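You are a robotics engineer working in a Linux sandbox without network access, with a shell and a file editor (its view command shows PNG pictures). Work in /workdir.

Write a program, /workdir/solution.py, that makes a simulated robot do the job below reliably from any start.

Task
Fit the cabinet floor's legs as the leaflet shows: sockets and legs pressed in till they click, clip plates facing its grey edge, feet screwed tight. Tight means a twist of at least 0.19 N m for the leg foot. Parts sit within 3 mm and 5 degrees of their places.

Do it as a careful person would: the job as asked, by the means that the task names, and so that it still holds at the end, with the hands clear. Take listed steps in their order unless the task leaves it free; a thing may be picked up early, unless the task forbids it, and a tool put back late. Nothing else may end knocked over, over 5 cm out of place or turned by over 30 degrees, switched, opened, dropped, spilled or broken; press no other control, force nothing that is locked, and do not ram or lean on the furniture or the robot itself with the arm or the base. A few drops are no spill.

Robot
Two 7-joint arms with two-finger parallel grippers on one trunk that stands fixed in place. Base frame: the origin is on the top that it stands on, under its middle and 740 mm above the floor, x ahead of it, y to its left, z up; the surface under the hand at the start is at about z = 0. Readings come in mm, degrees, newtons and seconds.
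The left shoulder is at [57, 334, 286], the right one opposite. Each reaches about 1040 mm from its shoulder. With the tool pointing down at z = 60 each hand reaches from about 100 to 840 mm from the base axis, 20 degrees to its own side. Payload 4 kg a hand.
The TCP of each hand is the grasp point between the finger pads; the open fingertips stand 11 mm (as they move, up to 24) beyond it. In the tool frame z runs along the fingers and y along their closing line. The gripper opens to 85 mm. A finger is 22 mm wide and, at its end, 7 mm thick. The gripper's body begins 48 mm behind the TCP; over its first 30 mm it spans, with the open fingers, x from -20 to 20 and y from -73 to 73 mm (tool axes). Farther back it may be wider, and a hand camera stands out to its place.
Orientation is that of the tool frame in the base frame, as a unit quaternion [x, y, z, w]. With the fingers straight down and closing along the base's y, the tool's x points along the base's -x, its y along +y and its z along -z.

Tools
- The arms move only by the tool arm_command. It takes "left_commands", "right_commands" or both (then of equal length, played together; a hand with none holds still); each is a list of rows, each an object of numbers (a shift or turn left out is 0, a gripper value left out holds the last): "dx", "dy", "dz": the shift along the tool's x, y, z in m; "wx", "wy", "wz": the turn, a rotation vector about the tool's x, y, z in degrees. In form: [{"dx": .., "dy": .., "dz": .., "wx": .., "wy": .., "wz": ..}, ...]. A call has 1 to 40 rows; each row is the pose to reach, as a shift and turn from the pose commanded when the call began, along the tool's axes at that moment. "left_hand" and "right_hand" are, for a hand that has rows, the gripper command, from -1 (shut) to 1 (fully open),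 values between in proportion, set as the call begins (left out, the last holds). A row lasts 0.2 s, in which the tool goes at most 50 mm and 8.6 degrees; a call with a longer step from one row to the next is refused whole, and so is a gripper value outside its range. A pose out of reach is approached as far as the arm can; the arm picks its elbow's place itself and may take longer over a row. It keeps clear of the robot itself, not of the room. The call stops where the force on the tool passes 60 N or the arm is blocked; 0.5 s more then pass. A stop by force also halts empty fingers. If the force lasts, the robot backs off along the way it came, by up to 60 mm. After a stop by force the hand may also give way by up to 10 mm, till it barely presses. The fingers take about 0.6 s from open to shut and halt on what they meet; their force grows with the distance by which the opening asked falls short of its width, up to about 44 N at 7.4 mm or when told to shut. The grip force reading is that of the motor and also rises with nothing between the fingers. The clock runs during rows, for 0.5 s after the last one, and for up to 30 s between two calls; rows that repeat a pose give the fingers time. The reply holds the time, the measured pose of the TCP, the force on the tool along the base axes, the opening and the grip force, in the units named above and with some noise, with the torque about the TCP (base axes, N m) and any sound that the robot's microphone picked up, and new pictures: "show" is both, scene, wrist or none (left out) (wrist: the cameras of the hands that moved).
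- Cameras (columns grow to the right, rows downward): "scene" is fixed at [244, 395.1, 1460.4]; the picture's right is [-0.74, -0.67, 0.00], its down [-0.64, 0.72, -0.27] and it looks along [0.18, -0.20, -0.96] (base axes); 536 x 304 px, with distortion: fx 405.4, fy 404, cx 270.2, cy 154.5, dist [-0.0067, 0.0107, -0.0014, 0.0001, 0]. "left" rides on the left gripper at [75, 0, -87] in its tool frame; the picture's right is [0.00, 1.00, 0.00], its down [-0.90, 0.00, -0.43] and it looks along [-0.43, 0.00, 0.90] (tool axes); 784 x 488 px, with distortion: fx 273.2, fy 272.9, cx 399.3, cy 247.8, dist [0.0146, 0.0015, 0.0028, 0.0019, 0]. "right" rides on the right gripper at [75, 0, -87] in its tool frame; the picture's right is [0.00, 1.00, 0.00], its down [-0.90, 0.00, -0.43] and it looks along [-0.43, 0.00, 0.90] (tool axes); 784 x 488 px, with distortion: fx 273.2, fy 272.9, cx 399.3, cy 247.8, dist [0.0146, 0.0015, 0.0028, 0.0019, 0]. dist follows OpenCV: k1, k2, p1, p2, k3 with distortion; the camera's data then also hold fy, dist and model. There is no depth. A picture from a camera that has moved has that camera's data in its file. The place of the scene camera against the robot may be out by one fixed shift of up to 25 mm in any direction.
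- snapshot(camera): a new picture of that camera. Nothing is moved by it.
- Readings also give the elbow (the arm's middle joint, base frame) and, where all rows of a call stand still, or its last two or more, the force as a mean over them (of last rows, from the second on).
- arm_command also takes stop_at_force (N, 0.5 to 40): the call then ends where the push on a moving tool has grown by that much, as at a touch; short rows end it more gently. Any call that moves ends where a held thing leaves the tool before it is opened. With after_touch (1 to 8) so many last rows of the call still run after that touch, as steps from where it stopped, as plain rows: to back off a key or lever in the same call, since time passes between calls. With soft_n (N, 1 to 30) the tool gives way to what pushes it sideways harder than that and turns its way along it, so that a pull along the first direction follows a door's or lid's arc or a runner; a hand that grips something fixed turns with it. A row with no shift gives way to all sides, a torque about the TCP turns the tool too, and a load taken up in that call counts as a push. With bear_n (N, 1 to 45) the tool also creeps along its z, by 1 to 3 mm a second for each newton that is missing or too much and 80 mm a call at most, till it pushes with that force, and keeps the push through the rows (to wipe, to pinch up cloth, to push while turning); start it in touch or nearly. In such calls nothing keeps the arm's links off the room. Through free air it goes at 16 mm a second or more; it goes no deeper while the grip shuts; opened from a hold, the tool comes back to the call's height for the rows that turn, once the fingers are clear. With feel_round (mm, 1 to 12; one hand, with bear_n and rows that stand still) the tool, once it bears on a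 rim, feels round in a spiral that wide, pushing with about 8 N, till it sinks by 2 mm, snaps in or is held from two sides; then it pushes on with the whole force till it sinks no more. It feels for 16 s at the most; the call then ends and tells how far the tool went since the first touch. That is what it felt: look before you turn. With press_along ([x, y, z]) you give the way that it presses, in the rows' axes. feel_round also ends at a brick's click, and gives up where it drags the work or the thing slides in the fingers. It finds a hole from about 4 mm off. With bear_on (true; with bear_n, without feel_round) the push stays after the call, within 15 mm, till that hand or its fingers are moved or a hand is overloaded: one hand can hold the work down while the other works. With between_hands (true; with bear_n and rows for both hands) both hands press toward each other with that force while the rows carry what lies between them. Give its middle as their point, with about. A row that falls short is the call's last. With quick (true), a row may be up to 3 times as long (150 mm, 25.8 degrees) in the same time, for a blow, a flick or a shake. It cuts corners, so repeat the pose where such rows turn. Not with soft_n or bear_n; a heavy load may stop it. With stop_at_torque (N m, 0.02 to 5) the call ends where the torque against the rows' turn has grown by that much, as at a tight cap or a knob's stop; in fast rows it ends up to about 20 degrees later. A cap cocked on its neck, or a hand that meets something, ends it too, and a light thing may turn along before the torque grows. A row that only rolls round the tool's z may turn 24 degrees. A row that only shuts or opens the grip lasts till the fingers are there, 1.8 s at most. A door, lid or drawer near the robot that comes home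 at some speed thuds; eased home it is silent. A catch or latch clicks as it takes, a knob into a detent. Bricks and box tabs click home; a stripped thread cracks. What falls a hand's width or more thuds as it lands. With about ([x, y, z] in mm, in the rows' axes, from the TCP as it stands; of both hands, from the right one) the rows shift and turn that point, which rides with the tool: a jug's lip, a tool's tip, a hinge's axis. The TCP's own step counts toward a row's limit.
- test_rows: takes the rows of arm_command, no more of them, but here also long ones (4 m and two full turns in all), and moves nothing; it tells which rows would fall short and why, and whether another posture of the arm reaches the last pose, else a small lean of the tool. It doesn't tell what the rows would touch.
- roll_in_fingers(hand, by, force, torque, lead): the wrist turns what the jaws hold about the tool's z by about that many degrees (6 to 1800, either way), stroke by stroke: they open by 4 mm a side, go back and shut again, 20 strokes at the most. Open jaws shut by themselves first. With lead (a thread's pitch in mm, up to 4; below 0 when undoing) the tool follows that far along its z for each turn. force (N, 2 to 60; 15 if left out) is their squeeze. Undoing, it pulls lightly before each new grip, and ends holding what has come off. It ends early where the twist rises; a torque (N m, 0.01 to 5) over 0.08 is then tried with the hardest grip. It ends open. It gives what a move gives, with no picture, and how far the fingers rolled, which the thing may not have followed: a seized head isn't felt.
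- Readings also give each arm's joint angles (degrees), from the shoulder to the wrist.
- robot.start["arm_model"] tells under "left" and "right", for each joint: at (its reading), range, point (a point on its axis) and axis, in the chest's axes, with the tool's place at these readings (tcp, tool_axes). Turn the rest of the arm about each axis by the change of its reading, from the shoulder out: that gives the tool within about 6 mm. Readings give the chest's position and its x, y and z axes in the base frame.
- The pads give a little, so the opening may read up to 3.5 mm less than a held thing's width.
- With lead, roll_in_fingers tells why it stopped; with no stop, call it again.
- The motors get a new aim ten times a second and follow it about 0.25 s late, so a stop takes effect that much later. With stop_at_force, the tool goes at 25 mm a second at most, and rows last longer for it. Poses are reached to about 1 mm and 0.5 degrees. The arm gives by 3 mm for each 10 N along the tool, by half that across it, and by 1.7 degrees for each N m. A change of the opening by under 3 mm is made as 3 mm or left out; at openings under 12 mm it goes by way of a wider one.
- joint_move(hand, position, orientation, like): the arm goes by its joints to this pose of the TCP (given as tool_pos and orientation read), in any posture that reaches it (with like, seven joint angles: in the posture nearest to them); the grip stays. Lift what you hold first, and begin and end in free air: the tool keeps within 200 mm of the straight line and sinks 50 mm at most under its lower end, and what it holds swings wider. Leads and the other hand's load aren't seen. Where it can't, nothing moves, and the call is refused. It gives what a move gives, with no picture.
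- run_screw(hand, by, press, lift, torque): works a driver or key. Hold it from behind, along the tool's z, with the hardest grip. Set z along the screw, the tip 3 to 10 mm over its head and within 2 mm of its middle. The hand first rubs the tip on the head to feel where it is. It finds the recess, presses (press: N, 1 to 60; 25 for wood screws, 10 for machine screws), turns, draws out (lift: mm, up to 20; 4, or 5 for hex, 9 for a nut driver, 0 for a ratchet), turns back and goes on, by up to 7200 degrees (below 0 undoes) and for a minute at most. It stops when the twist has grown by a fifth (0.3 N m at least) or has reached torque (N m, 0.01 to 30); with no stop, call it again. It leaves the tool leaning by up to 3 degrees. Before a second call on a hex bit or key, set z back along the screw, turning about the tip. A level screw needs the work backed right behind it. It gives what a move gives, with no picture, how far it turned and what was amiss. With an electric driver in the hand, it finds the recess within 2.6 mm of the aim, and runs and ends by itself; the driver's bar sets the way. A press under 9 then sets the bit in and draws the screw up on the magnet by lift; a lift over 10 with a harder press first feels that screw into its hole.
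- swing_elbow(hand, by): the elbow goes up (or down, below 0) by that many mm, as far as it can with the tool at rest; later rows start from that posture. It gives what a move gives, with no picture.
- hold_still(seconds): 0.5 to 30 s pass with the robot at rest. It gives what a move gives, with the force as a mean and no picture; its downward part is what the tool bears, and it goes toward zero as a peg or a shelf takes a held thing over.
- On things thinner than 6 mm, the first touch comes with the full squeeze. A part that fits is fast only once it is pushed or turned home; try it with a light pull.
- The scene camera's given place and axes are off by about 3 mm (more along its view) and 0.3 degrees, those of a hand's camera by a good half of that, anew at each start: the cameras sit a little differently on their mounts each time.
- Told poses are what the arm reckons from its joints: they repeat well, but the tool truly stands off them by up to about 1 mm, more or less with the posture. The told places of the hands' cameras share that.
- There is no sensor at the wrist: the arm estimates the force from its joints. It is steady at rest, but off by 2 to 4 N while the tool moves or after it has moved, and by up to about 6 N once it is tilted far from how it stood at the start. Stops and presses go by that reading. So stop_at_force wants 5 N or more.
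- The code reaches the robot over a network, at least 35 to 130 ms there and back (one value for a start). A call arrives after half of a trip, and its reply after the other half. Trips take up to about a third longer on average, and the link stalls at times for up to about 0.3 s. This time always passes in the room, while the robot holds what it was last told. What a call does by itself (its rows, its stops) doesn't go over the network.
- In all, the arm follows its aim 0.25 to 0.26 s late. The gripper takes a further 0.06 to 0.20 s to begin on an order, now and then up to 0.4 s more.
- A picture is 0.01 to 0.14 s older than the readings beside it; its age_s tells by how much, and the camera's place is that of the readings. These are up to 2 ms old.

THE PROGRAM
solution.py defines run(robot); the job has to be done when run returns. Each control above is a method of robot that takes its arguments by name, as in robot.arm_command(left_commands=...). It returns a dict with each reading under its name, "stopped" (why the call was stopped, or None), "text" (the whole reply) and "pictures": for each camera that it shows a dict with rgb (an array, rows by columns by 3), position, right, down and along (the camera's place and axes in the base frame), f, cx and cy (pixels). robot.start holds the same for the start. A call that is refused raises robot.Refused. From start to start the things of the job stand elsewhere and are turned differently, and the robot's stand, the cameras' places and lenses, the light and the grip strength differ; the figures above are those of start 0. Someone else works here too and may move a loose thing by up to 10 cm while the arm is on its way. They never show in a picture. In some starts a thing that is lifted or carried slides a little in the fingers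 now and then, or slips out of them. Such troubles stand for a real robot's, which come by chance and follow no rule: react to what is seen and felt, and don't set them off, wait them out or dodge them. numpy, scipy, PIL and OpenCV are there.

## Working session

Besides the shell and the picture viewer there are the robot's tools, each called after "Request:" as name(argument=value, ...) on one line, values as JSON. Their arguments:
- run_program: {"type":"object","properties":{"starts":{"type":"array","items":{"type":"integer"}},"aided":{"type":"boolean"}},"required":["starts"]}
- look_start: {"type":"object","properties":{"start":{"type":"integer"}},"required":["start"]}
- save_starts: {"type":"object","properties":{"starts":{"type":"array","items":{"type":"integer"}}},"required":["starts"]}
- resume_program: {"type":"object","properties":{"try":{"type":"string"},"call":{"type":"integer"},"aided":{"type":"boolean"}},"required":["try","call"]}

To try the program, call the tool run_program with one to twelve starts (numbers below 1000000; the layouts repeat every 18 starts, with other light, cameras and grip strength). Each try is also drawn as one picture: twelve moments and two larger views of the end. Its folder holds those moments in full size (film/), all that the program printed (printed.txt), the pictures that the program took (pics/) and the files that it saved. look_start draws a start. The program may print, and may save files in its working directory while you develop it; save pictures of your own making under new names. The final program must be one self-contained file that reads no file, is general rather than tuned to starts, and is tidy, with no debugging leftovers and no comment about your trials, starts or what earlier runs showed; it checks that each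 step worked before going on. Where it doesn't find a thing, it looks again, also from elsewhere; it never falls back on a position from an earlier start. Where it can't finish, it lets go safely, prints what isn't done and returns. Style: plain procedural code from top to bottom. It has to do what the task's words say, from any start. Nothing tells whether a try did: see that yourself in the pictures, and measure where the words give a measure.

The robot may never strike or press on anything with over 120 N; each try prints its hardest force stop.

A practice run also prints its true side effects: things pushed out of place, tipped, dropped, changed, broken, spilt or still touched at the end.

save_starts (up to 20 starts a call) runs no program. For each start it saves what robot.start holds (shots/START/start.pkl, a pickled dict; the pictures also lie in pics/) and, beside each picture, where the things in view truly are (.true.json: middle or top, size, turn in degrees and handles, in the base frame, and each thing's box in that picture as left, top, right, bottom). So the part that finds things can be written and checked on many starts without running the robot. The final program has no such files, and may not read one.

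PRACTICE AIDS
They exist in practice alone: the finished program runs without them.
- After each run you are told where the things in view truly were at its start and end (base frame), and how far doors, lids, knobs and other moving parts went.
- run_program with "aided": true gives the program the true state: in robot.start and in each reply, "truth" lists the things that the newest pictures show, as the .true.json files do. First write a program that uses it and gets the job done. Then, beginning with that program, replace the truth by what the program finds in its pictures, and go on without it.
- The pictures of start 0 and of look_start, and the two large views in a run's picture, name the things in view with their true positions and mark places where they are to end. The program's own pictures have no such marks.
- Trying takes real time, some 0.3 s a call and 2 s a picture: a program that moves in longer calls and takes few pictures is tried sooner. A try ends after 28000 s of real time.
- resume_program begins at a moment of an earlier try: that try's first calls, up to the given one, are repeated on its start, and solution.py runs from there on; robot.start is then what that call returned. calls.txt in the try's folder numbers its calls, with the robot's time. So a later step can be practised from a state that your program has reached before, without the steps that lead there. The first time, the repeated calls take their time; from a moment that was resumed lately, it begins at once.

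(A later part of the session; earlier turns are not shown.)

```bash
cd /workdir; cat src/a_head.py src/b_geom.py src/c_room.py
```

```text
"""Fit the cabinet floor's sockets, legs, toe kick clips and feet, in the leaflet's order.

Lengths are in mm, angles in degrees; a pose is a 4 x 4 matrix in the base frame.
A part's own frame has its origin in the middle of its lower face and z along its axis, as it
stands when fitted; a clip's x points to its plate. The board's x points to its grey edge.
"""
import cv2
import numpy as np
from scipy.spatial.transform import Rotation

HANDS = ("left", "right")
UP = np.array([0.0, 0.0, 1.0])

# The parts as stacks of cylinders: radius, lower end, upper end.
SHAPES = {
    "socket": [(16.8, 0.0, 9.3), (28.0, 9.3, 12.8), (21.0, 12.8, 36.5)],
    "leg": [(16.0, 0.0, 58.0), (13.8, 58.0, 79.5), (12.8, 79.5, 84.5)],
    "clip": [(21.0, 0.0, 18.0)],
    "foot": [(19.8, 0.0, 32.0), (27.0, 32.0, 40.6)],
}
BORES = {"socket": 17.5, "clip": 16.6}
CLIP_LENGTH, PLATE_FACE, PLATE_THICKNESS, PLATE_WIDTH, NECK_WIDTH = 57.0, 36.0, 4.0, 40.0, 12.0
BOARD_TOP, GREY_EDGE, HOLE_RADIUS = 20.0, 6.0, 17.7
BOARD_X, BOARD_Y = (-108.0, 120.0), (-185.0, 185.0)
HOLES = np.array([[65.0, -135.0], [65.0, 135.0], [-65.0, -135.0], [-65.0, 135.0]])
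LEAFLET_WIDTH, LEAFLET_RISE, LEAFLET_RUN, LEAFLET_DEPTH = 420.0, 265.0, 135.0, 193.0

# The leaflet's steps: how many of each part, and to which holes they go.
PLACES = {"socket": (0, 1, 2, 3), "leg": (0, 1, 2, 3), "clip": (0, 1), "foot": (0, 1, 2, 3)}
# Height of a part's lower face: as it meets what takes it, loosely in, and home.
HEIGHTS = {"socket": (20.0, 12.0, 11.0), "leg": (47.5, 26.0, 25.0), "clip": (109.5, 80.0, 47.0), "foot": (109.5, 92.0, 83.0)}
# A grip: the width held, the height that the fingertips keep, and how far they reach past the part's axis.
GRIPS = {"socket": (41.0, 17.0, 12.0), "leg": (32.0, 28.0, 6.5), "clip": (42.0, 4.0, 12.0), "foot": (53.0, 24.0, 12.0)}
UPSIDE_DOWN_GRIPS = {"socket": (55.0, 12.0, 12.0), "leg": (32.0, 28.0, 6.5), "foot": (40.0, 16.0, 12.0)}
# The opening at which the fingertips stand on a part's top.
PRESS_GAPS = {"socket": 30.0, "leg": 0.0, "clip": 36.0, "foot": 0.0}
PITCH, TWIST = 3.0, 0.35

# How a part may lie, as the tilt of its axis and its spin about it; the first way is the usual one.
RESTS = {"socket": [(0, 0), (106, 0), (180, 0)], "leg": [(90, 0), (0, 0), (180, 0)],
         "clip": [(0, 0), (90, 88.5), (90, 0)], "foot": [(0, 0), (78, 0), (180, 0)]}

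# Colours are logarithms, taken against the table's: lightness, blue over yellow, red over green.
COLOUR_AXES = np.float32([[1 / 3, -0.5, 1], [1 / 3, -0.5, -1], [1 / 3, 1, 0]])
BOARD_TINT = np.array([0.3, -0.18, 0.1])
LIGHTNESS = {"socket": (-9.0, -1.3, -0.4), "leg": (-0.7, 0.05, 0.7), "clip": (-0.25, 0.3, 9.0),
             "foot": (-1.9, -0.65, 0.1)}

# The robot as spheres: x, y, z, radius.
HAND_BODY = np.array([
    [0, -20, -72, 24], [0, 20, -72, 24], [0, 0, -112, 40], [0, 0, -145, 40], [0, 0, -185, 40],
    [0, 0, -225, 41], [0, 0, -265, 44], [83, -9, -99, 21], [83, 9, -99, 21], [55, 0, -117, 16],
    [-41, 0, -94, 22], [-41, 0, -110, 22], [62, -27, -152, 22], [62, 27, -152, 22],
    [66, 0, -152, 22]], float)
MAST = np.array([[0, 0, 15, 58], [0, 0, 55, 52], [42, 0, 92, 30], [-60, 0, 95, 40], [-110, 0, 100, 40]]
                + [[-10 - 0.23 * s, 0, 105 + s, 30] for s in range(0, 900, 30)], float)


# ---------------------------------------------------------------- poses

def turn(axis, angle):
    """Poses turned about axis 0, 1 or 2; the angle may be an array."""
    a = np.radians(angle)
    pose = np.tile(np.eye(4), np.shape(a) + (1, 1))
    i, j = (axis + 1) % 3, (axis + 2) % 3
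    pose[..., i, i] = pose[..., j, j] = np.cos(a)
    pose[..., j, i] = np.sin(a)
    pose[..., i, j] = -np.sin(a)
    return pose


def shift(x=0.0, y=0.0, z=0.0):
    pose = np.eye(4)
    pose[:3, 3] = x, y, z
    return pose


def nudge(values):
    """The pose of a shift and a rotation vector."""
    pose = shift(*values[:3])
    pose[:3, :3] = Rotation.from_rotvec(values[3:], degrees=True).as_matrix()
    return pose


def carry(pose, points):
    """Points of a frame, given in the frame outside it; poses may be stacked."""
    return np.asarray(points, float) @ np.swapaxes(pose[..., :3, :3], -1, -2) + (
        pose[..., :3, 3] if np.ndim(points) == 1 else pose[..., None, :3, 3])


def wrap(angle):
    return (angle + 180.0) % 360.0 - 180.0


def heading(vector):
    return np.degrees(np.arctan2(vector[..., 1], vector[..., 0]))


def length(vectors):
    return np.linalg.norm(vectors, axis=-1)


def grid(xs, ys, z):
    return np.stack(np.meshgrid(xs, ys, [z], indexing="ij"), axis=-1)[:, :, 0].astype(float)


def middle(part):
    return carry(part["pose"], [0, 0, SHAPES[part["kind"]][-1][2] / 2])


def cylinders(kind):
    """A part's bulk: x, y, radius, lower and upper end of each cylinder."""
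    pieces = [(0.0, 0.0) + piece for piece in SHAPES[kind]]
    if kind == "clip":
        ends = SHAPES[kind][0][1:]
        pieces += [(x, 0.0, NECK_WIDTH / 2) + ends for x in (23.0, 29.5)]
        pieces += [(PLATE_FACE - PLATE_THICKNESS / 2, y, 2.1) + ends for y in np.linspace(-18, 18, 11)]
    return np.array(pieces)


def resting(kind, tilt, spin):
    """A part's pose as it rests on a level face, with its middle over the origin."""
    pose = turn(1, tilt) @ turn(2, spin) @ shift(0, 0, -SHAPES[kind][-1][2] / 2)
    lowest = min(carry(pose, [x, y, z])[2] - r * length(pose[2, :2]) for x, y, r, *ends in cylinders(kind) for z in ends)
    return shift(0, 0, -lowest) @ pose


# ---------------------------------------------------------------- the arms' kinematics

def arm_geometry(start, hand):
    """The arm stretched straight up: its links, the senses of its joints and their ranges."""
    model = start["arm_model"][hand]
    pose, points, axes = shift(*start["chest position"]), [], []
    for angle, point, axis in zip(model["at"], model["point"], model["axis"]):
        points.append(carry(pose, point))
        axes.append(pose[:3, :3] @ axis)
        pose = pose @ nudge(np.r_[point, -angle * np.array(axis) / length(axis)]) @ shift(*-np.array(point))
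    points = np.array(points + [carry(pose, model["tcp"])])
    return {"points": points, "sense": np.sign(np.sum(axes, axis=1)), "range": np.array(model["range"], float)}


def arm_frames(arm, joints):
    """For rows of joint angles: the tool's poses and the places of the seven joints."""
    joints = np.atleast_2d(joints) * arm["sense"]
    pose, places = np.tile(shift(*arm["points"][0]), (len(joints), 1, 1)), []
    for i, link in enumerate(np.diff(arm["points"], axis=0)):
        places.append(pose[:, :3, 3])
        pose = pose @ turn(1 if i % 2 else 2, joints[:, i]) @ shift(*link)
    return pose @ turn(2, 180.0), np.stack(places, axis=1)


def arm_joints(arm, poses, swivel, flip):
    """Joint angles for tool poses, given the third joint and the wrist's side; NaN out of reach."""
    p = arm["points"]
    upper, fore, hand = p[3, 2] - p[1, 2], p[5, 2] - p[3, 2], p[7, 2] - p[5, 2]
    inner, outer = p[2, 1] - p[0, 1], p[6, 1] - p[2, 1]
    d = poses[:, :3, 3] - hand * poses[:, :3, 2] - [p[0, 0], p[0, 1], p[1, 2]]
    a3 = np.radians(swivel) + np.zeros(len(poses))
    s3, c3 = np.sin(a3), np.cos(a3)
    rest = (d ** 2).sum(1) - upper ** 2 - fore ** 2 - inner ** 2 - outer ** 2 - 2 * inner * outer * c3
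    with np.errstate(invalid="ignore"):
        a4 = np.arctan2(inner * s3, upper) + np.arccos(rest / (2 * fore * np.hypot(upper, inner * s3)))
        out = fore * np.sin(a4)
        wx, wy, wz = out * c3 - outer * s3, out * s3 + outer * c3 + inner, upper + fore * np.cos(a4)
        a2 = np.arccos(d[:, 2] / np.hypot(wx, wz)) - np.arctan2(wx, wz)
    a1 = np.arctan2(d[:, 1], d[:, 0]) - np.arctan2(wy, wx * np.cos(a2) + wz * np.sin(a2))
    a = np.degrees([a1, a2, a3, a4])
    forearm = turn(2, a[0]) @ turn(1, a[1]) @ turn(2, a[2]) @ turn(1, a[3])
    m = np.swapaxes(forearm, 1, 2) @ poses @ turn(2, 180.0)
    wrist = np.degrees([np.arctan2(flip * m[:, 1, 2], flip * m[:, 0, 2]), flip * np.arccos(np.clip(m[:, 2, 2], -1, 1)),
                        np.arctan2(flip * m[:, 2, 1], -flip * m[:, 2, 0])])
    return wrap(np.vstack([a, wrist]).T * arm["sense"])


def joint_room(arm, joints):
    """How far the nearest joint is from the end of its range (negative out of reach)."""
    room = np.minimum(joints - arm["range"][:, 0], arm["range"][:, 1] - joints).min(-1)
    return np.nan_to_num(room, nan=-1.0)


# ---------------------------------------------------------------- room to move

def finger_tip(gap):
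    """How far the fingertips stand beyond the TCP at this opening."""
    return np.sqrt(57.5 ** 2 - (gap / 2 - 5.7) ** 2) - 33.0


def hand_spheres(gap):
    """The hand in the tool's frame."""
    side, tip = gap / 2, finger_tip(gap)
    finger = [(7.3, 3.7, 3.7, 3.7), (0, 3.7, 3.7, 3.7), (4.5, 7.2, 13, 7.2), (4.5, 7.2, 24, 7.2), (5, 8, 35, 8),
              (7, 18, 47, 8), (7, 27, 52, 7), (12, 7, 46, 8)]
    spheres = [(x, side + y, tip - back, r) for x, y, back, r in finger]
    for share in (0.3, 0.6, 0.95):
        spheres.append((5, side + 27 + share * (36 - side), tip - 52 - share * (46 - 0.25 * (85 - gap) + tip - 11), 9))
        spheres.append((12, side + 7 + share * (6 - side), tip - 46 - share * (tip + 31), 8))
    mirrors = [(x, y, 1, 1) for x in (-1, 1) for y in (-1, 1)]
    return np.vstack([(np.array(spheres)[:, None] * mirrors).reshape(-1, 4), HAND_BODY])


def arm_spheres(places):
    """Upper arm and forearm, from the shoulder to the wrist, for rows of joint places."""
    share = np.linspace(0, 1, 7)[None, :, None]
    upper = places[:, 1:2] + share * (places[:, 3:4] - places[:, 1:2])
    fore = places[:, 3:4] + share[:, 1:] * (places[:, 5:6] - places[:, 3:4])
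    radii = np.array([64, 60, 52, 50, 52, 60, 64, 58, 50, 46, 46, 50, 54.0])
    return np.concatenate([upper, fore], axis=1), radii


def column_spheres(arm):
    return np.array([[*arm["points"][0, :2], z, 52.0 + z / 40] for z in range(15, 260, 30)])


def robot_spheres(cell, hand, joints):
    """An arm with its column and its hand, at these joint angles."""
    arm = cell["arms"][hand]
    tool, places = arm_frames(arm, joints)
    centres, radii = arm_spheres(places)
    own = hand_spheres(cell["now"][hand + "_finger_gap"])
    return np.vstack([column_spheres(arm), np.c_[centres[0], radii], np.c_[carry(tool[0], own[:, :3]), own[:, 3]]])


def part_spheres(kind):
    """A part in its own frame, as rings of small spheres round its cylinders' ends and middles."""
    rings = [(x + (r - 4) * np.cos(a), y + (r - 4) * np.sin(a), z, 4.0) for x, y, r, low, high in cylinders(kind)
             for z in np.unique(np.clip(np.linspace(low + 4, high - 4, 1 + int((high - low) / 14)), 4, None))
             for a in (np.arange(8) * np.pi / 4 if r > 6 else [0.0])]
    return np.array(rings)


def outside(*excess):
    """Distance from a box or a cylinder, given how far a point is beyond each of its sides."""
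    excess = np.array(excess)
    return np.sqrt((np.maximum(excess, 0) ** 2).sum(0)) + np.minimum(excess.max(0), 0)


def part_distance(part, points):
    p = carry(np.linalg.inv(part["pose"]), points)
    return np.min([outside(np.hypot(p[..., 0] - x, p[..., 1] - y) - r, np.maximum(low - p[..., 2], p[..., 2] - high))
                   for x, y, r, low, high in cylinders(part["kind"])], axis=0)


def board_distance(cell, points):
    p = carry(np.linalg.inv(cell["board"]), points)
    return outside(np.maximum(BOARD_X[0] - p[..., 0], p[..., 0] - BOARD_X[1]), np.abs(p[..., 1]) - BOARD_Y[1],
                   p[..., 2] - BOARD_TOP)


def leaflet_distance(cell, points):
    """The leaflet stands as a wedge; its frame lies in the middle of its lower edge, x to the front."""
    p = carry(np.linalg.inv(cell["leaflet"]), points)
    face = (p[..., 0] * LEAFLET_RISE + p[..., 2] * LEAFLET_RUN) / np.hypot(LEAFLET_RISE, LEAFLET_RUN)
    section = np.max([face, p[..., 2] - LEAFLET_RISE, -LEAFLET_DEPTH - p[..., 0]], axis=0)
    return outside(section, np.abs(p[..., 1]) - LEAFLET_WIDTH / 2)


def wall_distance(cell, points):
    """Behind the board, only what the leaflet and the robot itself take up is known to be free."""
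    to_board = np.linalg.inv(cell["board"])
    taken = [carry(to_board, arm["points"][0])[0] - 100 for arm in cell["arms"].values()]
    taken.append(carry(to_board @ cell["leaflet"], [-LEAFLET_DEPTH - 20, 0, 0])[0])
    return carry(to_board, points)[..., 0] - min(taken)


def sphere_distance(spheres, points):
    squares = (points ** 2).sum(-1)[..., None] - 2 * points @ spheres[:, :3].T + (spheres[:, :3] ** 2).sum(-1)
    return (np.sqrt(np.maximum(squares, 0)) - spheres[:, 3]).min(-1)


def clearance(cell, hand, joints, spheres, skip=(), floor=0.0):
    """For rows of joint angles, the least room round the arm and the spheres that ride with its tool.

    The other arm is taken to be at its rest. What is known less well counts as nearer, the table and
    the board as farther. Till the leaflet is found, all up to its height counts as taken.
    """
    arm, other = cell["arms"][hand], HANDS[hand == "left"]
    tool, places = arm_frames(arm, joints)
    links, link_radii = arm_spheres(places)
    riding, radii = carry(tool, spheres[:, :3]), spheres[:, 3]
    points, sizes = np.concatenate([links[:, 2:], riding], axis=1), np.r_[link_radii[2:], radii]
    fixed = np.vstack([MAST, robot_spheres(cell, other, cell["rest"][other])])
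    room = np.minimum(sphere_distance(fixed, points) - 10 - sizes, 4 * (points[..., 2] - floor - sizes))
    if cell["leaflet"] is None:
        room = np.minimum(room, points[..., 2] - LEAFLET_RISE - sizes)
    else:
        room = np.min([room, leaflet_distance(cell, points) - 8 - sizes, wall_distance(cell, points) - sizes,
                       4 * (board_distance(cell, points) - sizes)], axis=0)
    low, sizes = points[..., 2] - sizes < 190, np.broadcast_to(sizes, room.shape)
    for part in cell["parts"]:
        near = low & (length(points[..., :2] - part["pose"][:2, 3]) < sizes + 130)
        if near.any() and not any(part is skipped for skipped in skip):
            room[near] = np.minimum(room[near], part_distance(part, points[near]) - sizes[near])
    own = np.minimum(sphere_distance(column_spheres(arm), riding),
                     (length(riding[:, :, None] - links[:, None, :5]) - link_radii[:5]).min(-1)) - 10
    return np.minimum(room.min(1), (own - radii).min(1))
```

```bash
cd /workdir; cat src/d_move.py src/e_see.py
```

```text
# ---------------------------------------------------------------- moving

def send(cell, control, **arguments):
    """Call the robot, and keep its readings and what it heard; a refused call counts as stopped."""
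    try:
        reply = getattr(cell["robot"], control)(**arguments)
    except cell["robot"].Refused:
        return {"stopped": "refused"}
    cell["now"].update(reply)
    if reply.get("heard"):
        cell["heard"] += " " + str(reply["heard"])
    return reply


def joints_now(cell, hand):
    return np.array(cell["now"][hand + "_joint angles"], float)


def tool_now(cell, hand):
    pose = shift(*cell["now"][hand + "_tool_pos"])
    pose[:3, :3] = Rotation.from_quat(cell["now"][hand + "_orientation"]).as_matrix()
    return pose


def rows_for(change, step, rest):
    """Rows that make this change of pose in steps of that many mm, then rest."""
    way = np.r_[change[:3, 3] / 1000, Rotation.from_matrix(change[:3, :3]).as_rotvec(degrees=True)]
    count = int(np.clip(np.ceil(max(1000 * length(way[:3]) / step, length(way[3:]) / 8)), 1, 40 - rest))
    return [dict(zip(("dx", "dy", "dz", "wx", "wy", "wz"), (way * min(k / count, 1)).tolist()))
            for k in range(1, count + rest + 1)]


def go_straight(cell, hand, goal, step=30.0, rest=0, **options):
    """Move the tool along a line; tells whether it got there without a stop."""
    rows = rows_for(np.linalg.inv(cell["aim"][hand]) @ goal, step, rest)
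    reply = send(cell, "arm_command", **{hand + "_commands": rows}, **options)
    cell["aim"][hand] = tool_now(cell, hand) if reply["stopped"] else goal
    return not reply["stopped"]


def go_up(cell, hand, by, step=30.0, **options):
    return go_straight(cell, hand, shift(0, 0, by) @ cell["aim"][hand], step, **options)


def draw_back(cell, hand, by):
    """Lift the empty hand off the work. Leaving a thing that it pressed may stop it once."""
    goal = shift(0, 0, by) @ tool_now(cell, hand)
    return go_straight(cell, hand, goal) or go_straight(cell, hand, goal)


def push_now(cell, hand):
    return cell["now"][hand + "_ft_force"][2]


def set_gap(cell, hand, gap):
    value = float(np.clip(gap / 42.6 - 1, -1, 1))
    send(cell, "arm_command", **{hand + "_commands": [{}], hand + "_hand": value})
    return cell["now"][hand + "_finger_gap"]


def load_spheres(cell, hand):
    """The hand as it is now, with what it holds."""
    spheres, part = hand_spheres(cell["now"][hand + "_finger_gap"]), cell["held"][hand]
    if part is None:
        return spheres
    own = part_spheres(part["kind"])
    return np.vstack([spheres, np.c_[carry(part["in_hand"], own[:, :3]), own[:, 3]]])


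def travel_cost(start, ends):
    return length((ends - start) * [1.5, 1.5, 1.0, 1.0, 0.6, 0.6, 0.3])


def find_way(cell, hand, goal):
    """Corners of a free way in joint space from where the arm stands to the goal, or None.

    Two trees grow from the ends till they meet. Near the ends the way may be as tight as they are.
    """
    arm, start, spheres = cell["arms"][hand], joints_now(cell, hand), load_spheres(cell, hand)
    ends = np.array([start, goal])
    end_room = clearance(cell, hand, ends, spheres, floor=50.0)

    def advance(a, b):
        steps = np.linspace(a, b, 3 + int(travel_cost(a, b) / 3))
        allowed = (end_room - 3 + 0.3 * np.maximum(travel_cost(ends, steps[:, None]) - 6, 0)).min(1)
        for k in range(0, len(steps), 12):
            tight = clearance(cell, hand, steps[k:k + 12], spheres, floor=50.0) < np.minimum(allowed[k:k + 12], 25.0)
            if tight.any():
                return steps[max(k + np.argmax(tight) - 3, 0)]
        return b

    def grow(tree, target):
        branch = min(tree, key=lambda branch: travel_cost(branch[-1], target))
        tree.append(branch + [advance(branch[-1], target)])
        return tree[-1]

    trees, random = ([[start]], [[goal]]), cell["random"]
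    for count in range(600):
        target = start + random.uniform(0, 1) * (goal - start)
        target += random.normal(0, min(0.5 + count / 60, 2), 7) * [25, 25, 15, 25, 30, 30, 30]
        target = np.clip(target, arm["range"][:, 0] + 5, arm["range"][:, 1] - 5) if count else goal
        target[3] = max(target[3], min(start[3], 20))
        first = grow(trees[count % 2], target)
        second = grow(trees[1 - count % 2], first[-1])
        if second[-1] is first[-1]:
            way = (first + second[-2::-1])[::1 - 2 * (count % 2)]
            break
    else:
        return None
    for _ in range(3):
        fine = np.vstack([np.linspace(a, b, 4)[:-1] for a, b in zip(way, way[1:])] + [goal])
        way, k = [start], 0
        while k < len(fine) - 1:
            k = next((j for j in range(len(fine) - 1, k, -1) if np.array_equal(advance(fine[k], fine[j]), fine[j])), k + 1)
            way.append(fine[k])
    return way


def hops(arm, a, b):
    """Split a line in joint space so that the tool keeps near the chord of each piece."""
    tips = arm_frames(arm, np.linspace(a, b, 9))[0][:, :3, 3]
    bulge, dip = length(tips - np.linspace(tips[0], tips[-1], 9)).max(), tips[[0, -1], 2].min() - tips[:, 2].min()
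    if bulge < 90 and dip < 25 and np.abs(b - a).max() < 100:
        return [b]
    return hops(arm, a, (a + b) / 2) + hops(arm, (a + b) / 2, b)


def go_to(cell, hand, goal):
    """Take the arm to these joint angles by a free way, the other one resting; tells whether it got there."""
    other = HANDS[hand == "left"]
    if cell["busy"] == other and not go_to(cell, other, rest_posture(cell, other)):
        return False
    cell["busy"] = hand
    arm, way = cell["arms"][hand], find_way(cell, hand, goal)
    if way is None:
        return False
    for joints in [hop for a, b in zip(way, way[1:]) for hop in hops(arm, a, b)]:
        pose = arm_frames(arm, joints)[0][0]
        reply = send(cell, "joint_move", hand=hand, position=pose[:3, 3].tolist(), like=joints.tolist(),
                     orientation=Rotation.from_matrix(pose[:3, :3]).as_quat().tolist())
        cell["aim"][hand] = tool_now(cell, hand) if reply["stopped"] else pose
        if reply["stopped"] or length(tool_now(cell, hand)[:3, 3] - pose[:3, 3]) > 10:
            return False
    return True


def postures(cell, hand, poses, swivels=(0, -30, 30, -65, 65)):
    """All postures for stacks of tool poses, each stack being passed along a line.

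    Gives the stacks' numbers, the joint angles at their poses and how awkward each posture is.
    """
    arm, found = cell["arms"][hand], []
    for swivel in swivels:
        for flip in (1, -1):
            joints = arm_joints(arm, poses.reshape(-1, 4, 4), swivel, flip).reshape(poses.shape[:2] + (7,))
            room = joint_room(arm, joints).min(1)
            steady = np.abs(joints - joints[:, :1]).max((1, 2)) < 55
            good = np.flatnonzero((room > 5) & steady & (joints[..., 3].min(1) > 12))
            straight = np.maximum(25 - np.abs(joints[good][..., [3, 5]]).min(1), 0) @ [12, 4]
            found.append((good, joints[good], abs(swivel) + 3 * np.maximum(20 - room[good], 0) + straight))
    return [np.concatenate(column) for column in zip(*found)]


def best_posture(cell, hand, stacks, spheres, skip=()):
    """The easiest free posture for one of these stacks of tool poses: its cost, its stack, its first joints."""
    numbers, joints, costs = postures(cell, hand, stacks)
    costs = costs + 0.3 * travel_cost(joints_now(cell, hand), joints[:, 0]) + 25 * (cell["busy"] != hand)
    costs += cell["random"].uniform(0, 1 + 20 * cell["setbacks"], len(costs))
    best, order = (np.inf, None, None), np.argsort(costs)
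    for batch in np.split(order, np.arange(16, len(order), 16)):
        if len(batch) == 0 or costs[batch[0]] > best[0]:
            break
        room = clearance(cell, hand, joints[batch].reshape(-1, 7), spheres, skip).reshape(len(batch), -1).min(1)
        totals = np.where(room > 1, costs[batch] + 30 * np.maximum(11 - room, 0), np.inf)
        k = int(np.argmin(totals))
        if totals[k] < best[0]:
            best = (totals[k], stacks[numbers[batch[k]]], joints[batch[k], 0])
    return best


def rest_posture(cell, hand):
    """Where an arm waits; its hand may stay turned as it is."""
    if cell["leaflet"] is not None:
        cell["rest"][hand][6] = np.clip(joints_now(cell, hand)[6], -150, 150)
    return cell["rest"][hand]


def fold_away(cell, hand):
    """Find the arm a place to wait in, high over its own side and clear of the wall, and go there."""
    for bearing in (50, 25, 0, -15):
        rest = np.array([bearing if hand == "left" else -bearing, -5, 0, 95, 0, 90, 0]) * cell["arms"][hand]["sense"]
        turned = rest + np.arange(-150, 151, 50)[:, None] * np.eye(7)[6]
        rest[6] = np.clip(joints_now(cell, hand)[6], -150, 150)
        if clearance(cell, hand, turned, hand_spheres(85)).min() > 15 and go_to(cell, hand, rest):
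            cell["rest"][hand], cell["busy"] = rest, None
            return


# ---------------------------------------------------------------- pictures

def camera_of(shot):
    pose = np.eye(4)
    pose[:3] = np.column_stack([shot[key] for key in ("right", "down", "along", "position")])
    lens = np.array([[shot["f"], 0, shot["cx"]], [0, shot.get("fy", shot["f"]), shot["cy"]], [0, 0, 1]])
    return {"pose": pose, "lens": lens, "size": shot["rgb"].shape[1::-1]}


def develop(cell, name, shot):
    """A picture without distortion, its colours taken against the table's."""
    picture = camera_of(shot)
    picture["pose"] = picture["pose"] @ cell["mount"][name]
    picture["spheres"] = np.vstack([MAST] + [robot_spheres(cell, hand, joints_now(cell, hand)) for hand in HANDS])
    maps = cv2.initUndistortRectifyMap(picture["lens"], np.array(shot.get("dist", [0.0] * 5)), None,
                                       picture["lens"], picture["size"], cv2.CV_32FC1)
    rgb = cv2.remap(np.float32(shot["rgb"]), *maps, cv2.INTER_CUBIC, borderMode=cv2.BORDER_REPLICATE)
    picture["light"] = np.maximum(cv2.GaussianBlur(rgb, (0, 0), 0.7), 0) + 8
    picture["colour"] = np.log(picture["light"]) @ COLOUR_AXES
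    if cell["board"] is None:
        points = grid(np.arange(50, 650, 15), np.arange(-450, 550, 15), 0).reshape(-1, 3)
        tints = np.zeros((len(points), 1))
    else:
        points = carry(cell["board"], grid(np.arange(-270, 270, 15), np.arange(-570, 570, 15), 0).reshape(-1, 3))
        tints = (board_distance(cell, points) < 0)[:, None] * BOARD_TINT
    seen = in_view(cell, picture, points, 5.0)
    if seen.any():
        picture["colour"] -= np.median((colour_at(picture, project(picture, points)) - tints)[seen], axis=0)
    return picture


def take_picture(cell, name):
    return develop(cell, name, cell["robot"].snapshot(camera=name)["pictures"][name])


def project(camera, points, pose=None):
    p = carry(np.linalg.inv(camera["pose"] if pose is None else pose), points)
    return p[..., :2] / np.maximum(p[..., 2:], 1e-3) * np.diag(camera["lens"])[:2] + camera["lens"][:2, 2]


def colour_at(picture, pixels, layer="colour"):
    where = np.float32(np.clip(pixels, -1, 9999)).reshape(len(pixels), -1, 2)
    colours = cv2.remap(picture[layer], where, None, cv2.INTER_LINEAR, borderMode=cv2.BORDER_REPLICATE)
    return colours.reshape(pixels.shape[:-1] + (3,))


def hides(part, eye, points, grow=0.0):
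    """Which of these points a part hides from the eye."""
    to_part = np.linalg.inv(part["pose"])
    p = carry(to_part, points)
    d = carry(to_part, eye) - p
    flat, rise = d[..., :2], d[..., 2] + 1e-9
    hidden = np.zeros(p.shape[:-1], bool)
    for number, (x, y, r, low, high) in enumerate(cylinders(part["kind"])):
        a, b, start = (low - grow - p[..., 2]) / rise, (high + grow - p[..., 2]) / rise, p[..., :2] - (x, y)
        first, last = np.maximum(np.minimum(a, b), 0), np.minimum(np.maximum(a, b), 1)
        nearest = np.clip(-(start * flat).sum(-1) / ((flat ** 2).sum(-1) + 1e-9), first, last)
        hit = (first < last) & (length(start + nearest[..., None] * flat) < r + grow)
        if part["kind"] == "clip" and number == 0:
            hit &= np.maximum(*[length(start + share[..., None] * flat) for share in (first, last)]) > BORES["clip"] - grow
        hidden |= hit
    return hidden


def in_view(cell, camera, points, margin, parts=()):
    """Which points are in the camera's frame and not hidden by the robot, the leaflet or these parts."""
    pixels, eye = project(camera, points), camera["pose"][:3, 3]
    seen = ((pixels > 4) & (pixels < np.array(camera["size"]) - 5)).all(-1)
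    points, spheres = points[seen], camera["spheres"]
    spheres = spheres[length(spheres[:, :3] - eye) > spheres[:, 3] + 10]
    reach, centres = length(points - eye)[:, None], spheres[:, :3] - eye
    along = (points - eye) / reach @ centres.T
    nearest = np.clip(along, 0, reach)
    free = ((centres ** 2).sum(1) - 2 * nearest * along + nearest ** 2 > (spheres[:, 3] + margin) ** 2).all(1)
    if cell["leaflet"] is not None:
        shares = np.linspace(0, min(1.0, LEAFLET_RISE / eye[2]), 20)[:, None, None]
        free &= leaflet_distance(cell, points + shares * (eye - points)).min(0) > 8
    for part in parts:
        free &= ~hides(part, eye, points, margin)
    seen[seen] = free
    return seen


# ---------------------------------------------------------------- fitting edges

def rim(radius, z, x=0.0, y=0.0):
    """An edge is given as pairs of close points along it."""
    a = np.linspace(0, 2 * np.pi, int(2.2 * radius), endpoint=False)[:, None] + [0, 0.004]
    return np.stack([x + radius * np.cos(a), y + radius * np.sin(a), np.full_like(a, z)], axis=-1)


def line(a, b, step=3.0):
    a, b = np.array(a, float), np.array(b, float)
    count = int(np.ceil(length(b - a) / step))
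    return a + ((np.arange(count)[:, None] + [0.5, 0.55]) / count)[..., None] * (b - a)


def part_edges(part, eye):
    """The rims and the outline that a part shows to the eye."""
    kind, own_eye = part["kind"], carry(np.linalg.inv(part["pose"]), eye)
    top = SHAPES[kind][-1][2]
    edges = [rim(BORES[kind], top)] if kind in BORES else []
    for r, low, high in SHAPES[kind]:
        edges += [rim(r, low), rim(r, high)]
        half = np.degrees(np.arccos(r / max(length(own_eye[:2]), r)))
        for side in (half, -half) if half > 0 else ():
            edges.append(carry(turn(2, heading(own_eye) + side), line((r, 0, low), (r, 0, high))))
    if kind == "clip":
        back, wing, neck = PLATE_FACE - PLATE_THICKNESS, PLATE_WIDTH / 2, NECK_WIDTH / 2
        half = [(21.0, neck), (back, neck), (back, wing), (PLATE_FACE, wing)]
        corners = half + [(x, -y) for x, y in half[::-1]]
        edges += [line(a + (z,), b + (z,), 2.0) for a, b in zip(corners, corners[1:]) for z in (0, top)]
    edges = carry(part["pose"], np.concatenate(edges))
    return edges[~hides(part, eye, edges[:, 0], -0.6)]


def all_parts(cell):
    """The parts that lie about or are fitted, and those in the hands."""
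    held = [dict(part, pose=tool_now(cell, hand) @ part["in_hand"]) for hand, part in cell["held"].items() if part]
    return cell["parts"] + held


def shown(cell, picture, edges, hiding):
    return edges[in_view(cell, picture, edges[:, 0], 1.0, hiding)]


def board_edges(cell, picture):
    """What the picture shows of the board's top, its holes and the parts in them."""
    corners = [(x, y, BOARD_TOP) for x, y in ((BOARD_X[0], BOARD_Y[0]), (BOARD_X[0], BOARD_Y[1]),
                                              (BOARD_X[1] - GREY_EDGE, BOARD_Y[1]), (BOARD_X[1] - GREY_EDGE, BOARD_Y[0]))]
    own = [line(a, b, 11.0) for a, b in zip(corners, corners[1:] + corners[:1])]
    own += [rim(HOLE_RADIUS, BOARD_TOP, x, y) for x, y in HOLES]
    parts = all_parts(cell)
    edges = [shown(cell, picture, carry(cell["board"], np.concatenate(own)), parts)]
    for part in parts:
        if part["hole"] is not None:
            own = part_edges(part, picture["pose"][:3, 3])
            own = own[own[:, 0, 2] > BOARD_TOP + 1]
            edges.append(shown(cell, picture, own, [other for other in parts if other is not part]))
    return np.concatenate(edges)


def fit_edges(views, frame, spread, camera_spread=(0,) * 6):
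    """Move a model till its edges lie on those of the pictures; views are pairs of a picture and edges.

    The spreads tell how far it may be off along and about the frame's axes, and the camera along and about
    its own. Gives the model's motion, the camera's, and the share of the edges that was found.
    """
    spread = np.r_[spread, camera_spread].astype(float)
    scale = np.eye(12)[spread > 0] * spread
    views = [(picture, edges) for picture, edges in views if len(edges)]
    if sum(len(edges) for _, edges in views) < 15:
        return np.eye(4), np.eye(4), 0.0
    steps, values, random = np.arange(-26, 26.1, 0.5), np.zeros(len(scale)), np.random.default_rng(0)

    def motions(values):
        return frame @ nudge((values @ scale)[:6]) @ np.linalg.inv(frame), nudge((values @ scale)[6:])

    def pixels(values):
        model, mount = motions(values)
        return np.concatenate([project(picture, carry(model, edges), picture["pose"] @ mount) for picture, edges in views])

    for reach in (1.0, 0.3, 0.0):
        pairs = pixels(values)
        along = pairs[:, 1] - pairs[:, 0]
        normals = along[:, ::-1] * [1, -1] / np.maximum(length(along), 1e-9)[:, None]
        slopes = np.column_stack([((pixels(values + 0.01 * unit) - pairs)[:, 0] * normals).sum(1) / 0.01
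                                  for unit in np.eye(len(values))])
        across = np.split(pairs[:, :1] + steps[:, None] * normals[:, None], np.cumsum([len(e) for _, e in views])[:-1])
        light = np.concatenate([colour_at(picture, where, "light") for (picture, _), where in zip(views, across)])
        rise = (np.roll(light, 2, axis=1) - np.roll(light, -2, axis=1)) / cv2.dilate(light, np.ones((1, 13)))
        contrast = length(rise @ COLOUR_AXES * [1, 2.5, 2.5])
        contrast[:, :2] = contrast[:, -2:] = 0
        strength = contrast ** 2 / (contrast ** 2 + 0.12 ** 2)
        tries = random.normal(0, reach, (2000 if reach else 1, len(values)))
        tries[0] = 0
        columns = np.clip(np.rint((slopes @ tries.T - steps[0]) * 2).astype(int), 0, len(steps) - 1)
        merit = np.take_along_axis(strength, columns, axis=1).mean(0) - 0.004 * ((values + tries) ** 2).sum(1)
        change = tries[np.argmax(merit)]
        for _ in range(8):
            near = np.exp(-0.5 * ((steps - (slopes @ change)[:, None]) / 1.2) ** 2)
            pull = near * contrast ** 3 + 1e-12
            found, weight = pull @ steps / pull.sum(1), (near * strength).sum(1) / (near.sum(1) + 1e-9)
            change = np.linalg.solve(slopes.T * weight @ slopes + np.eye(len(values)), slopes.T * weight @ found - values)
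        values = values + change
    window = np.abs(steps - (slopes @ change)[:, None])
    on_edge, beside = (contrast * (window <= 1.0)).max(1), (contrast * (window <= 2.5)).max(1)
    return *motions(values), float(np.mean((on_edge > 0.07) & (on_edge > 0.9 * beside)))


def refit_part(cell, picture, part, frame, spread):
    """A part's pose as the picture shows it, and how well it shows it."""
    edges = part_edges(part, picture["pose"][:3, 3])
    others = [other for other in all_parts(cell) if length(middle(other) - middle(part)) > 30]
    motion, _, share = fit_edges([(picture, shown(cell, picture, edges, others))], frame, spread)
    return motion @ part["pose"], share


def move_board(cell, pose):
    """The board lies flat on the table, and the fitted parts go with it."""
    pose = shift(*pose[:2, 3]) @ turn(2, heading(pose[:, 0]))
    for part in cell["parts"]:
        if part["hole"] is not None:
            part["pose"] = pose @ np.linalg.inv(cell["board"]) @ part["pose"]
    cell["board"] = pose


def refit_board(cell, picture):
    motion, _, share = fit_edges([(picture, board_edges(cell, picture))], cell["board"], (3, 3, 0.7, 0, 0, 1),
                                 (0, 0, 0, 0.1, 0.1, 0.1))
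    if share > 0.5:
        move_board(cell, motion @ cell["board"])
    return share > 0.5


# ---------------------------------------------------------------- finding things

def chart(cell, picture, centre, half, step, z=0.0, parts=()):
    """A level plane as the picture shows it: its points, their colours, and which of them are in view."""
    span = step * np.arange(-(half // step), half // step + 1)
    points = grid(centre[0] + span, centre[1] + span, z)
    coarse = in_view(cell, picture, points[1::3, 1::3], 4.0, parts)
    seen = np.pad(coarse.repeat(3, 0).repeat(3, 1), (0, 2))[:len(span), :len(span)]
    return points, colour_at(picture, project(picture, points)), seen


def soft(excess):
    return np.clip(excess, -1, 1).astype(np.float32)


def match(evidence, inside, beside):
    """Where a shape fits best on a chart of evidence for and against it: its merit, row and column."""
    weights = inside / max(inside.sum(), 1) - beside / max(beside.sum(), 1)
    merits = cv2.matchTemplate(np.float32(evidence), np.float32(weights / 2), cv2.TM_CCORR)
    row, column = np.unravel_index(np.argmax(merits), merits.shape)
    return float(merits[row, column]), row + len(inside) // 2, column + len(inside) // 2


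def find_board(cell, picture, near):
    """The board's pose from its wooden top, either way round; nothing if it does not show."""
    points, colours, seen = chart(cell, picture, near, 700, 4.0, BOARD_TOP)
    wooden = soft((colours[..., 2] - colours[..., 1] - 0.14) / 0.05) * seen
    span, half = 4.0 * np.arange(-60, 61), np.array([BOARD_X[1] - GREY_EDGE - BOARD_X[0], 2 * BOARD_Y[1]]) / 2
    tries = []
    for yaw in np.arange(0, 180, 1.5):
        beyond = (np.abs(carry(turn(2, -yaw), grid(span, span, 0))[..., :2]) - half).max(-1)
        tries.append(match(wooden, beyond < 0, (beyond > 0) & (beyond < 20)) + (yaw,))
    merit, row, column, yaw = max(tries)
    return [shift(*points[row, column, :2]) @ turn(2, yaw + about) @ shift(-half[0] - BOARD_X[0])
            for about in (0, 180) if merit > 0.5]


def front_merit(cell, picture, pose):
    """How well the board fits this way round: its holes lie off its middle, and its front edge is grey."""
    trial = dict(cell, board=pose)
    _, _, share = fit_edges([(picture, board_edges(trial, picture))], pose, (3, 3, 0, 0, 0, 1))
    strip = carry(pose, grid(BOARD_X[1] + np.arange(-9, 4.0), np.arange(-170, 171, 5), BOARD_TOP))
    clear = in_view(cell, picture, strip, 4.0).all(0)
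    blue = colour_at(picture, project(picture, strip))[:, clear, 1]
    return share + 2 * (np.median(blue, axis=1).max() if clear.sum() > 10 else 0.05)


def find_leaflet(cell, picture):
    """The leaflet's pose from the white margin along its lower edge, behind the board; both ends must show."""
    points, colours, seen = chart(cell, picture, cell["board"][:3, 3], 750, 3.0)
    paper = soft((colours[..., 1] + 0.1 * colours[..., 0] - 0.055) / 0.03) * seen
    own, span, tries = carry(np.linalg.inv(cell["board"]), points), 3.0 * np.arange(-85, 86), []
    paper *= (own[..., 0] < BOARD_X[0]) & (own[..., 0] > BOARD_X[0] - 230)
    for yaw in heading(cell["board"][:, 0]) + np.arange(-24, 25, 1.5):
        x, y, _ = np.moveaxis(carry(turn(2, -yaw), grid(span, span, 0)), -1, 0)
        margin, beyond = (x < 0) & (x > -9), np.abs(y) - LEAFLET_WIDTH / 2
        table = (x > 0) & (x < 9) & (beyond < 0) | (np.abs(x) < 9) & (beyond > 0) & (beyond < 30)
        tries.append(match(paper, margin & (beyond < 0), table) + (yaw,))
    merit, row, column, yaw = max(tries)
    pose = shift(*points[row, column]) @ turn(2, yaw)
    corners = [(-LEAFLET_RUN * up, LEAFLET_WIDTH / 2 * side, LEAFLET_RISE * up)
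               for up, side in ((0.6, -1), (0, -1), (0, 1), (0.6, 1))]
    edges = carry(pose, np.concatenate([line(a, b, 5.0) for a, b in zip(corners, corners[1:])]))
    motion, _, share = fit_edges([(picture, shown(cell, picture, edges, ()))], pose, (3, 8, 0, 0, 0, 1))
    x, y, _ = np.moveaxis(carry(np.linalg.inv(motion @ pose), points), -1, 0)
    ends = [sign * paper[(x < 0) & (x > -9) & (np.abs(side * y - LEAFLET_WIDTH / 2 + 15 * sign) < 10)]
            for side in (1, -1) for sign in (1, -1)]
    whole = all(end.sum() > 0.3 * len(end) for end in ends)
    return motion @ pose if merit > 0.6 and share > 0.6 and whole else None


def best_parts(cell, picture, points, colours, evidence, kinds):
    """The parts that may make the blob in the middle of a patch of the chart, each with its merit."""
    eye, seed, inner = picture["pose"][:3, 3], points[len(points) // 2, len(points) // 2], points[10:-10, 10:-10]
    floor = BOARD_TOP * (board_distance(cell, seed + (eye - seed) * 35 / eye[2] - 25 * UP) < 0)
    spot = seed + (eye - seed) * (floor + 18) / eye[2] - 18 * UP
    core = slice(len(points) // 2 - 8, len(points) // 2 + 9)
    lightness, tries = np.median(colours[core, core, 0][evidence[core, core] >= evidence[core, core].mean()]), []
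    for kind in kinds:
        darkest, usual, lightest = LIGHTNESS[kind]
        if not darkest < lightness < lightest:
            continue
        own = np.minimum(evidence, soft(np.minimum(colours[..., 0] - darkest, lightest - colours[..., 0]) / 0.15))
        own[evidence == 0] = 0
        for tilt, spin in RESTS[kind][:None if kind in cell["dropped"] else 1]:
            turned, rest = [], resting(kind, tilt, spin)
            for yaw in np.arange(0, 360, 360 if tilt % 180 == 0 and kind != "clip" else 12):
                part = {"kind": kind, "pose": shift(*spot) @ turn(2, yaw) @ rest, "hole": None}
                inside = hides(part, eye, inner)
                merit, row, column = match(own, inside, cv2.dilate(np.uint8(inside), np.ones((5, 5))) > inside)
                part["pose"] = shift(*(points[row, column] - seed) * (1 - (floor + 18) / eye[2])) @ part["pose"]
                part["merit"] = merit - 0.15 * (lightness - usual) ** 2 - 0.04 * (tilt != RESTS[kind][0][0])
                turned.append(part)
            best = int(np.argmax([part["merit"] for part in turned]))
            tries += [turned[best]] + [turned[best - len(turned) // 2]] * (len(turned) > 1)
    return tries


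def blemish(picture, part):
    """A foot's sole is plain, unlike a socket seen from above: how far this part's is from that."""
    sole = carry(part["pose"], grid(np.arange(-15, 16, 3), np.arange(-15, 16, 3), SHAPES["foot"][-1][2]).reshape(-1, 3))
    if part["kind"] != "foot" or hides(part, picture["pose"][:3, 3], sole, -0.6).any():
        return 0.0
    return float(np.clip(5 * colour_at(picture, project(picture, sole))[:, 0].std() - 0.3, 0, 0.8))


def find_parts(cell, picture, near, half, kinds):
    """The loose parts of these kinds that the picture shows round a place."""
    fitted = [part for part in all_parts(cell) if part["hole"] is not None or "in_hand" in part]
    points, colours, seen = chart(cell, picture, near, half + 110, 2.5, 0.0, fitted)
    eye, found = picture["pose"][:3, 3], []
    evidence = soft(np.maximum(colours[..., 1] + 0.1 * np.maximum(colours[..., 0], 0) - 0.075,
                               -0.2 * (colours[..., 0] + 0.85)) / 0.035)
    evidence *= seen
    surroundings = 1.4 * cv2.GaussianBlur(np.float32((evidence > -0.6) & seen), (0, 0), 22)
    wanted = np.pad(np.ones(np.array(seen.shape) - 84, bool), 42) & (length(points - eye) < 1.75 * eye[2])
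    for _ in range(30):
        blobs = cv2.morphologyEx(np.float32(evidence > 0), cv2.MORPH_CLOSE, np.ones((11, 11)))
        heat = (cv2.GaussianBlur(blobs, (0, 0), 6) - surroundings) * wanted
        row, column = np.unravel_index(np.argmax(heat), heat.shape)
        if heat[row, column] < 0.1:
            break
        patch = np.s_[row - 42:row + 43, column - 42:column + 43]
        tries = best_parts(cell, picture, points[patch], colours[patch], evidence[patch], kinds)
        least = max([part["merit"] - 0.2 for part in tries] + [0.4])
        tries = [part for part in tries if part["merit"] > least]
        for part in tries:
            for spread in ((2.5, 2.5, 0, 0, 0, 5), (1, 1, 0, 0, 0, 2)):
                spread = spread[:5] + (spread[5] * (part["kind"] == "clip" or abs(part["pose"][2, 2]) < 0.9),)
                part["pose"], share = refit_part(cell, picture, part, shift(*middle(part)), spread)
            part["merit"] += share - blemish(picture, part)
        best = max(tries, key=lambda part: part["merit"], default=None)
        if best is not None and best["merit"] > 1.0:
            best["range"] = length(middle(best) - eye)
            found.append(best)
            evidence[patch][hides(best, eye, points[patch], 4.0)] = 0
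        wanted[row - 8:row + 9, column - 8:column + 9] = False
    return found
```

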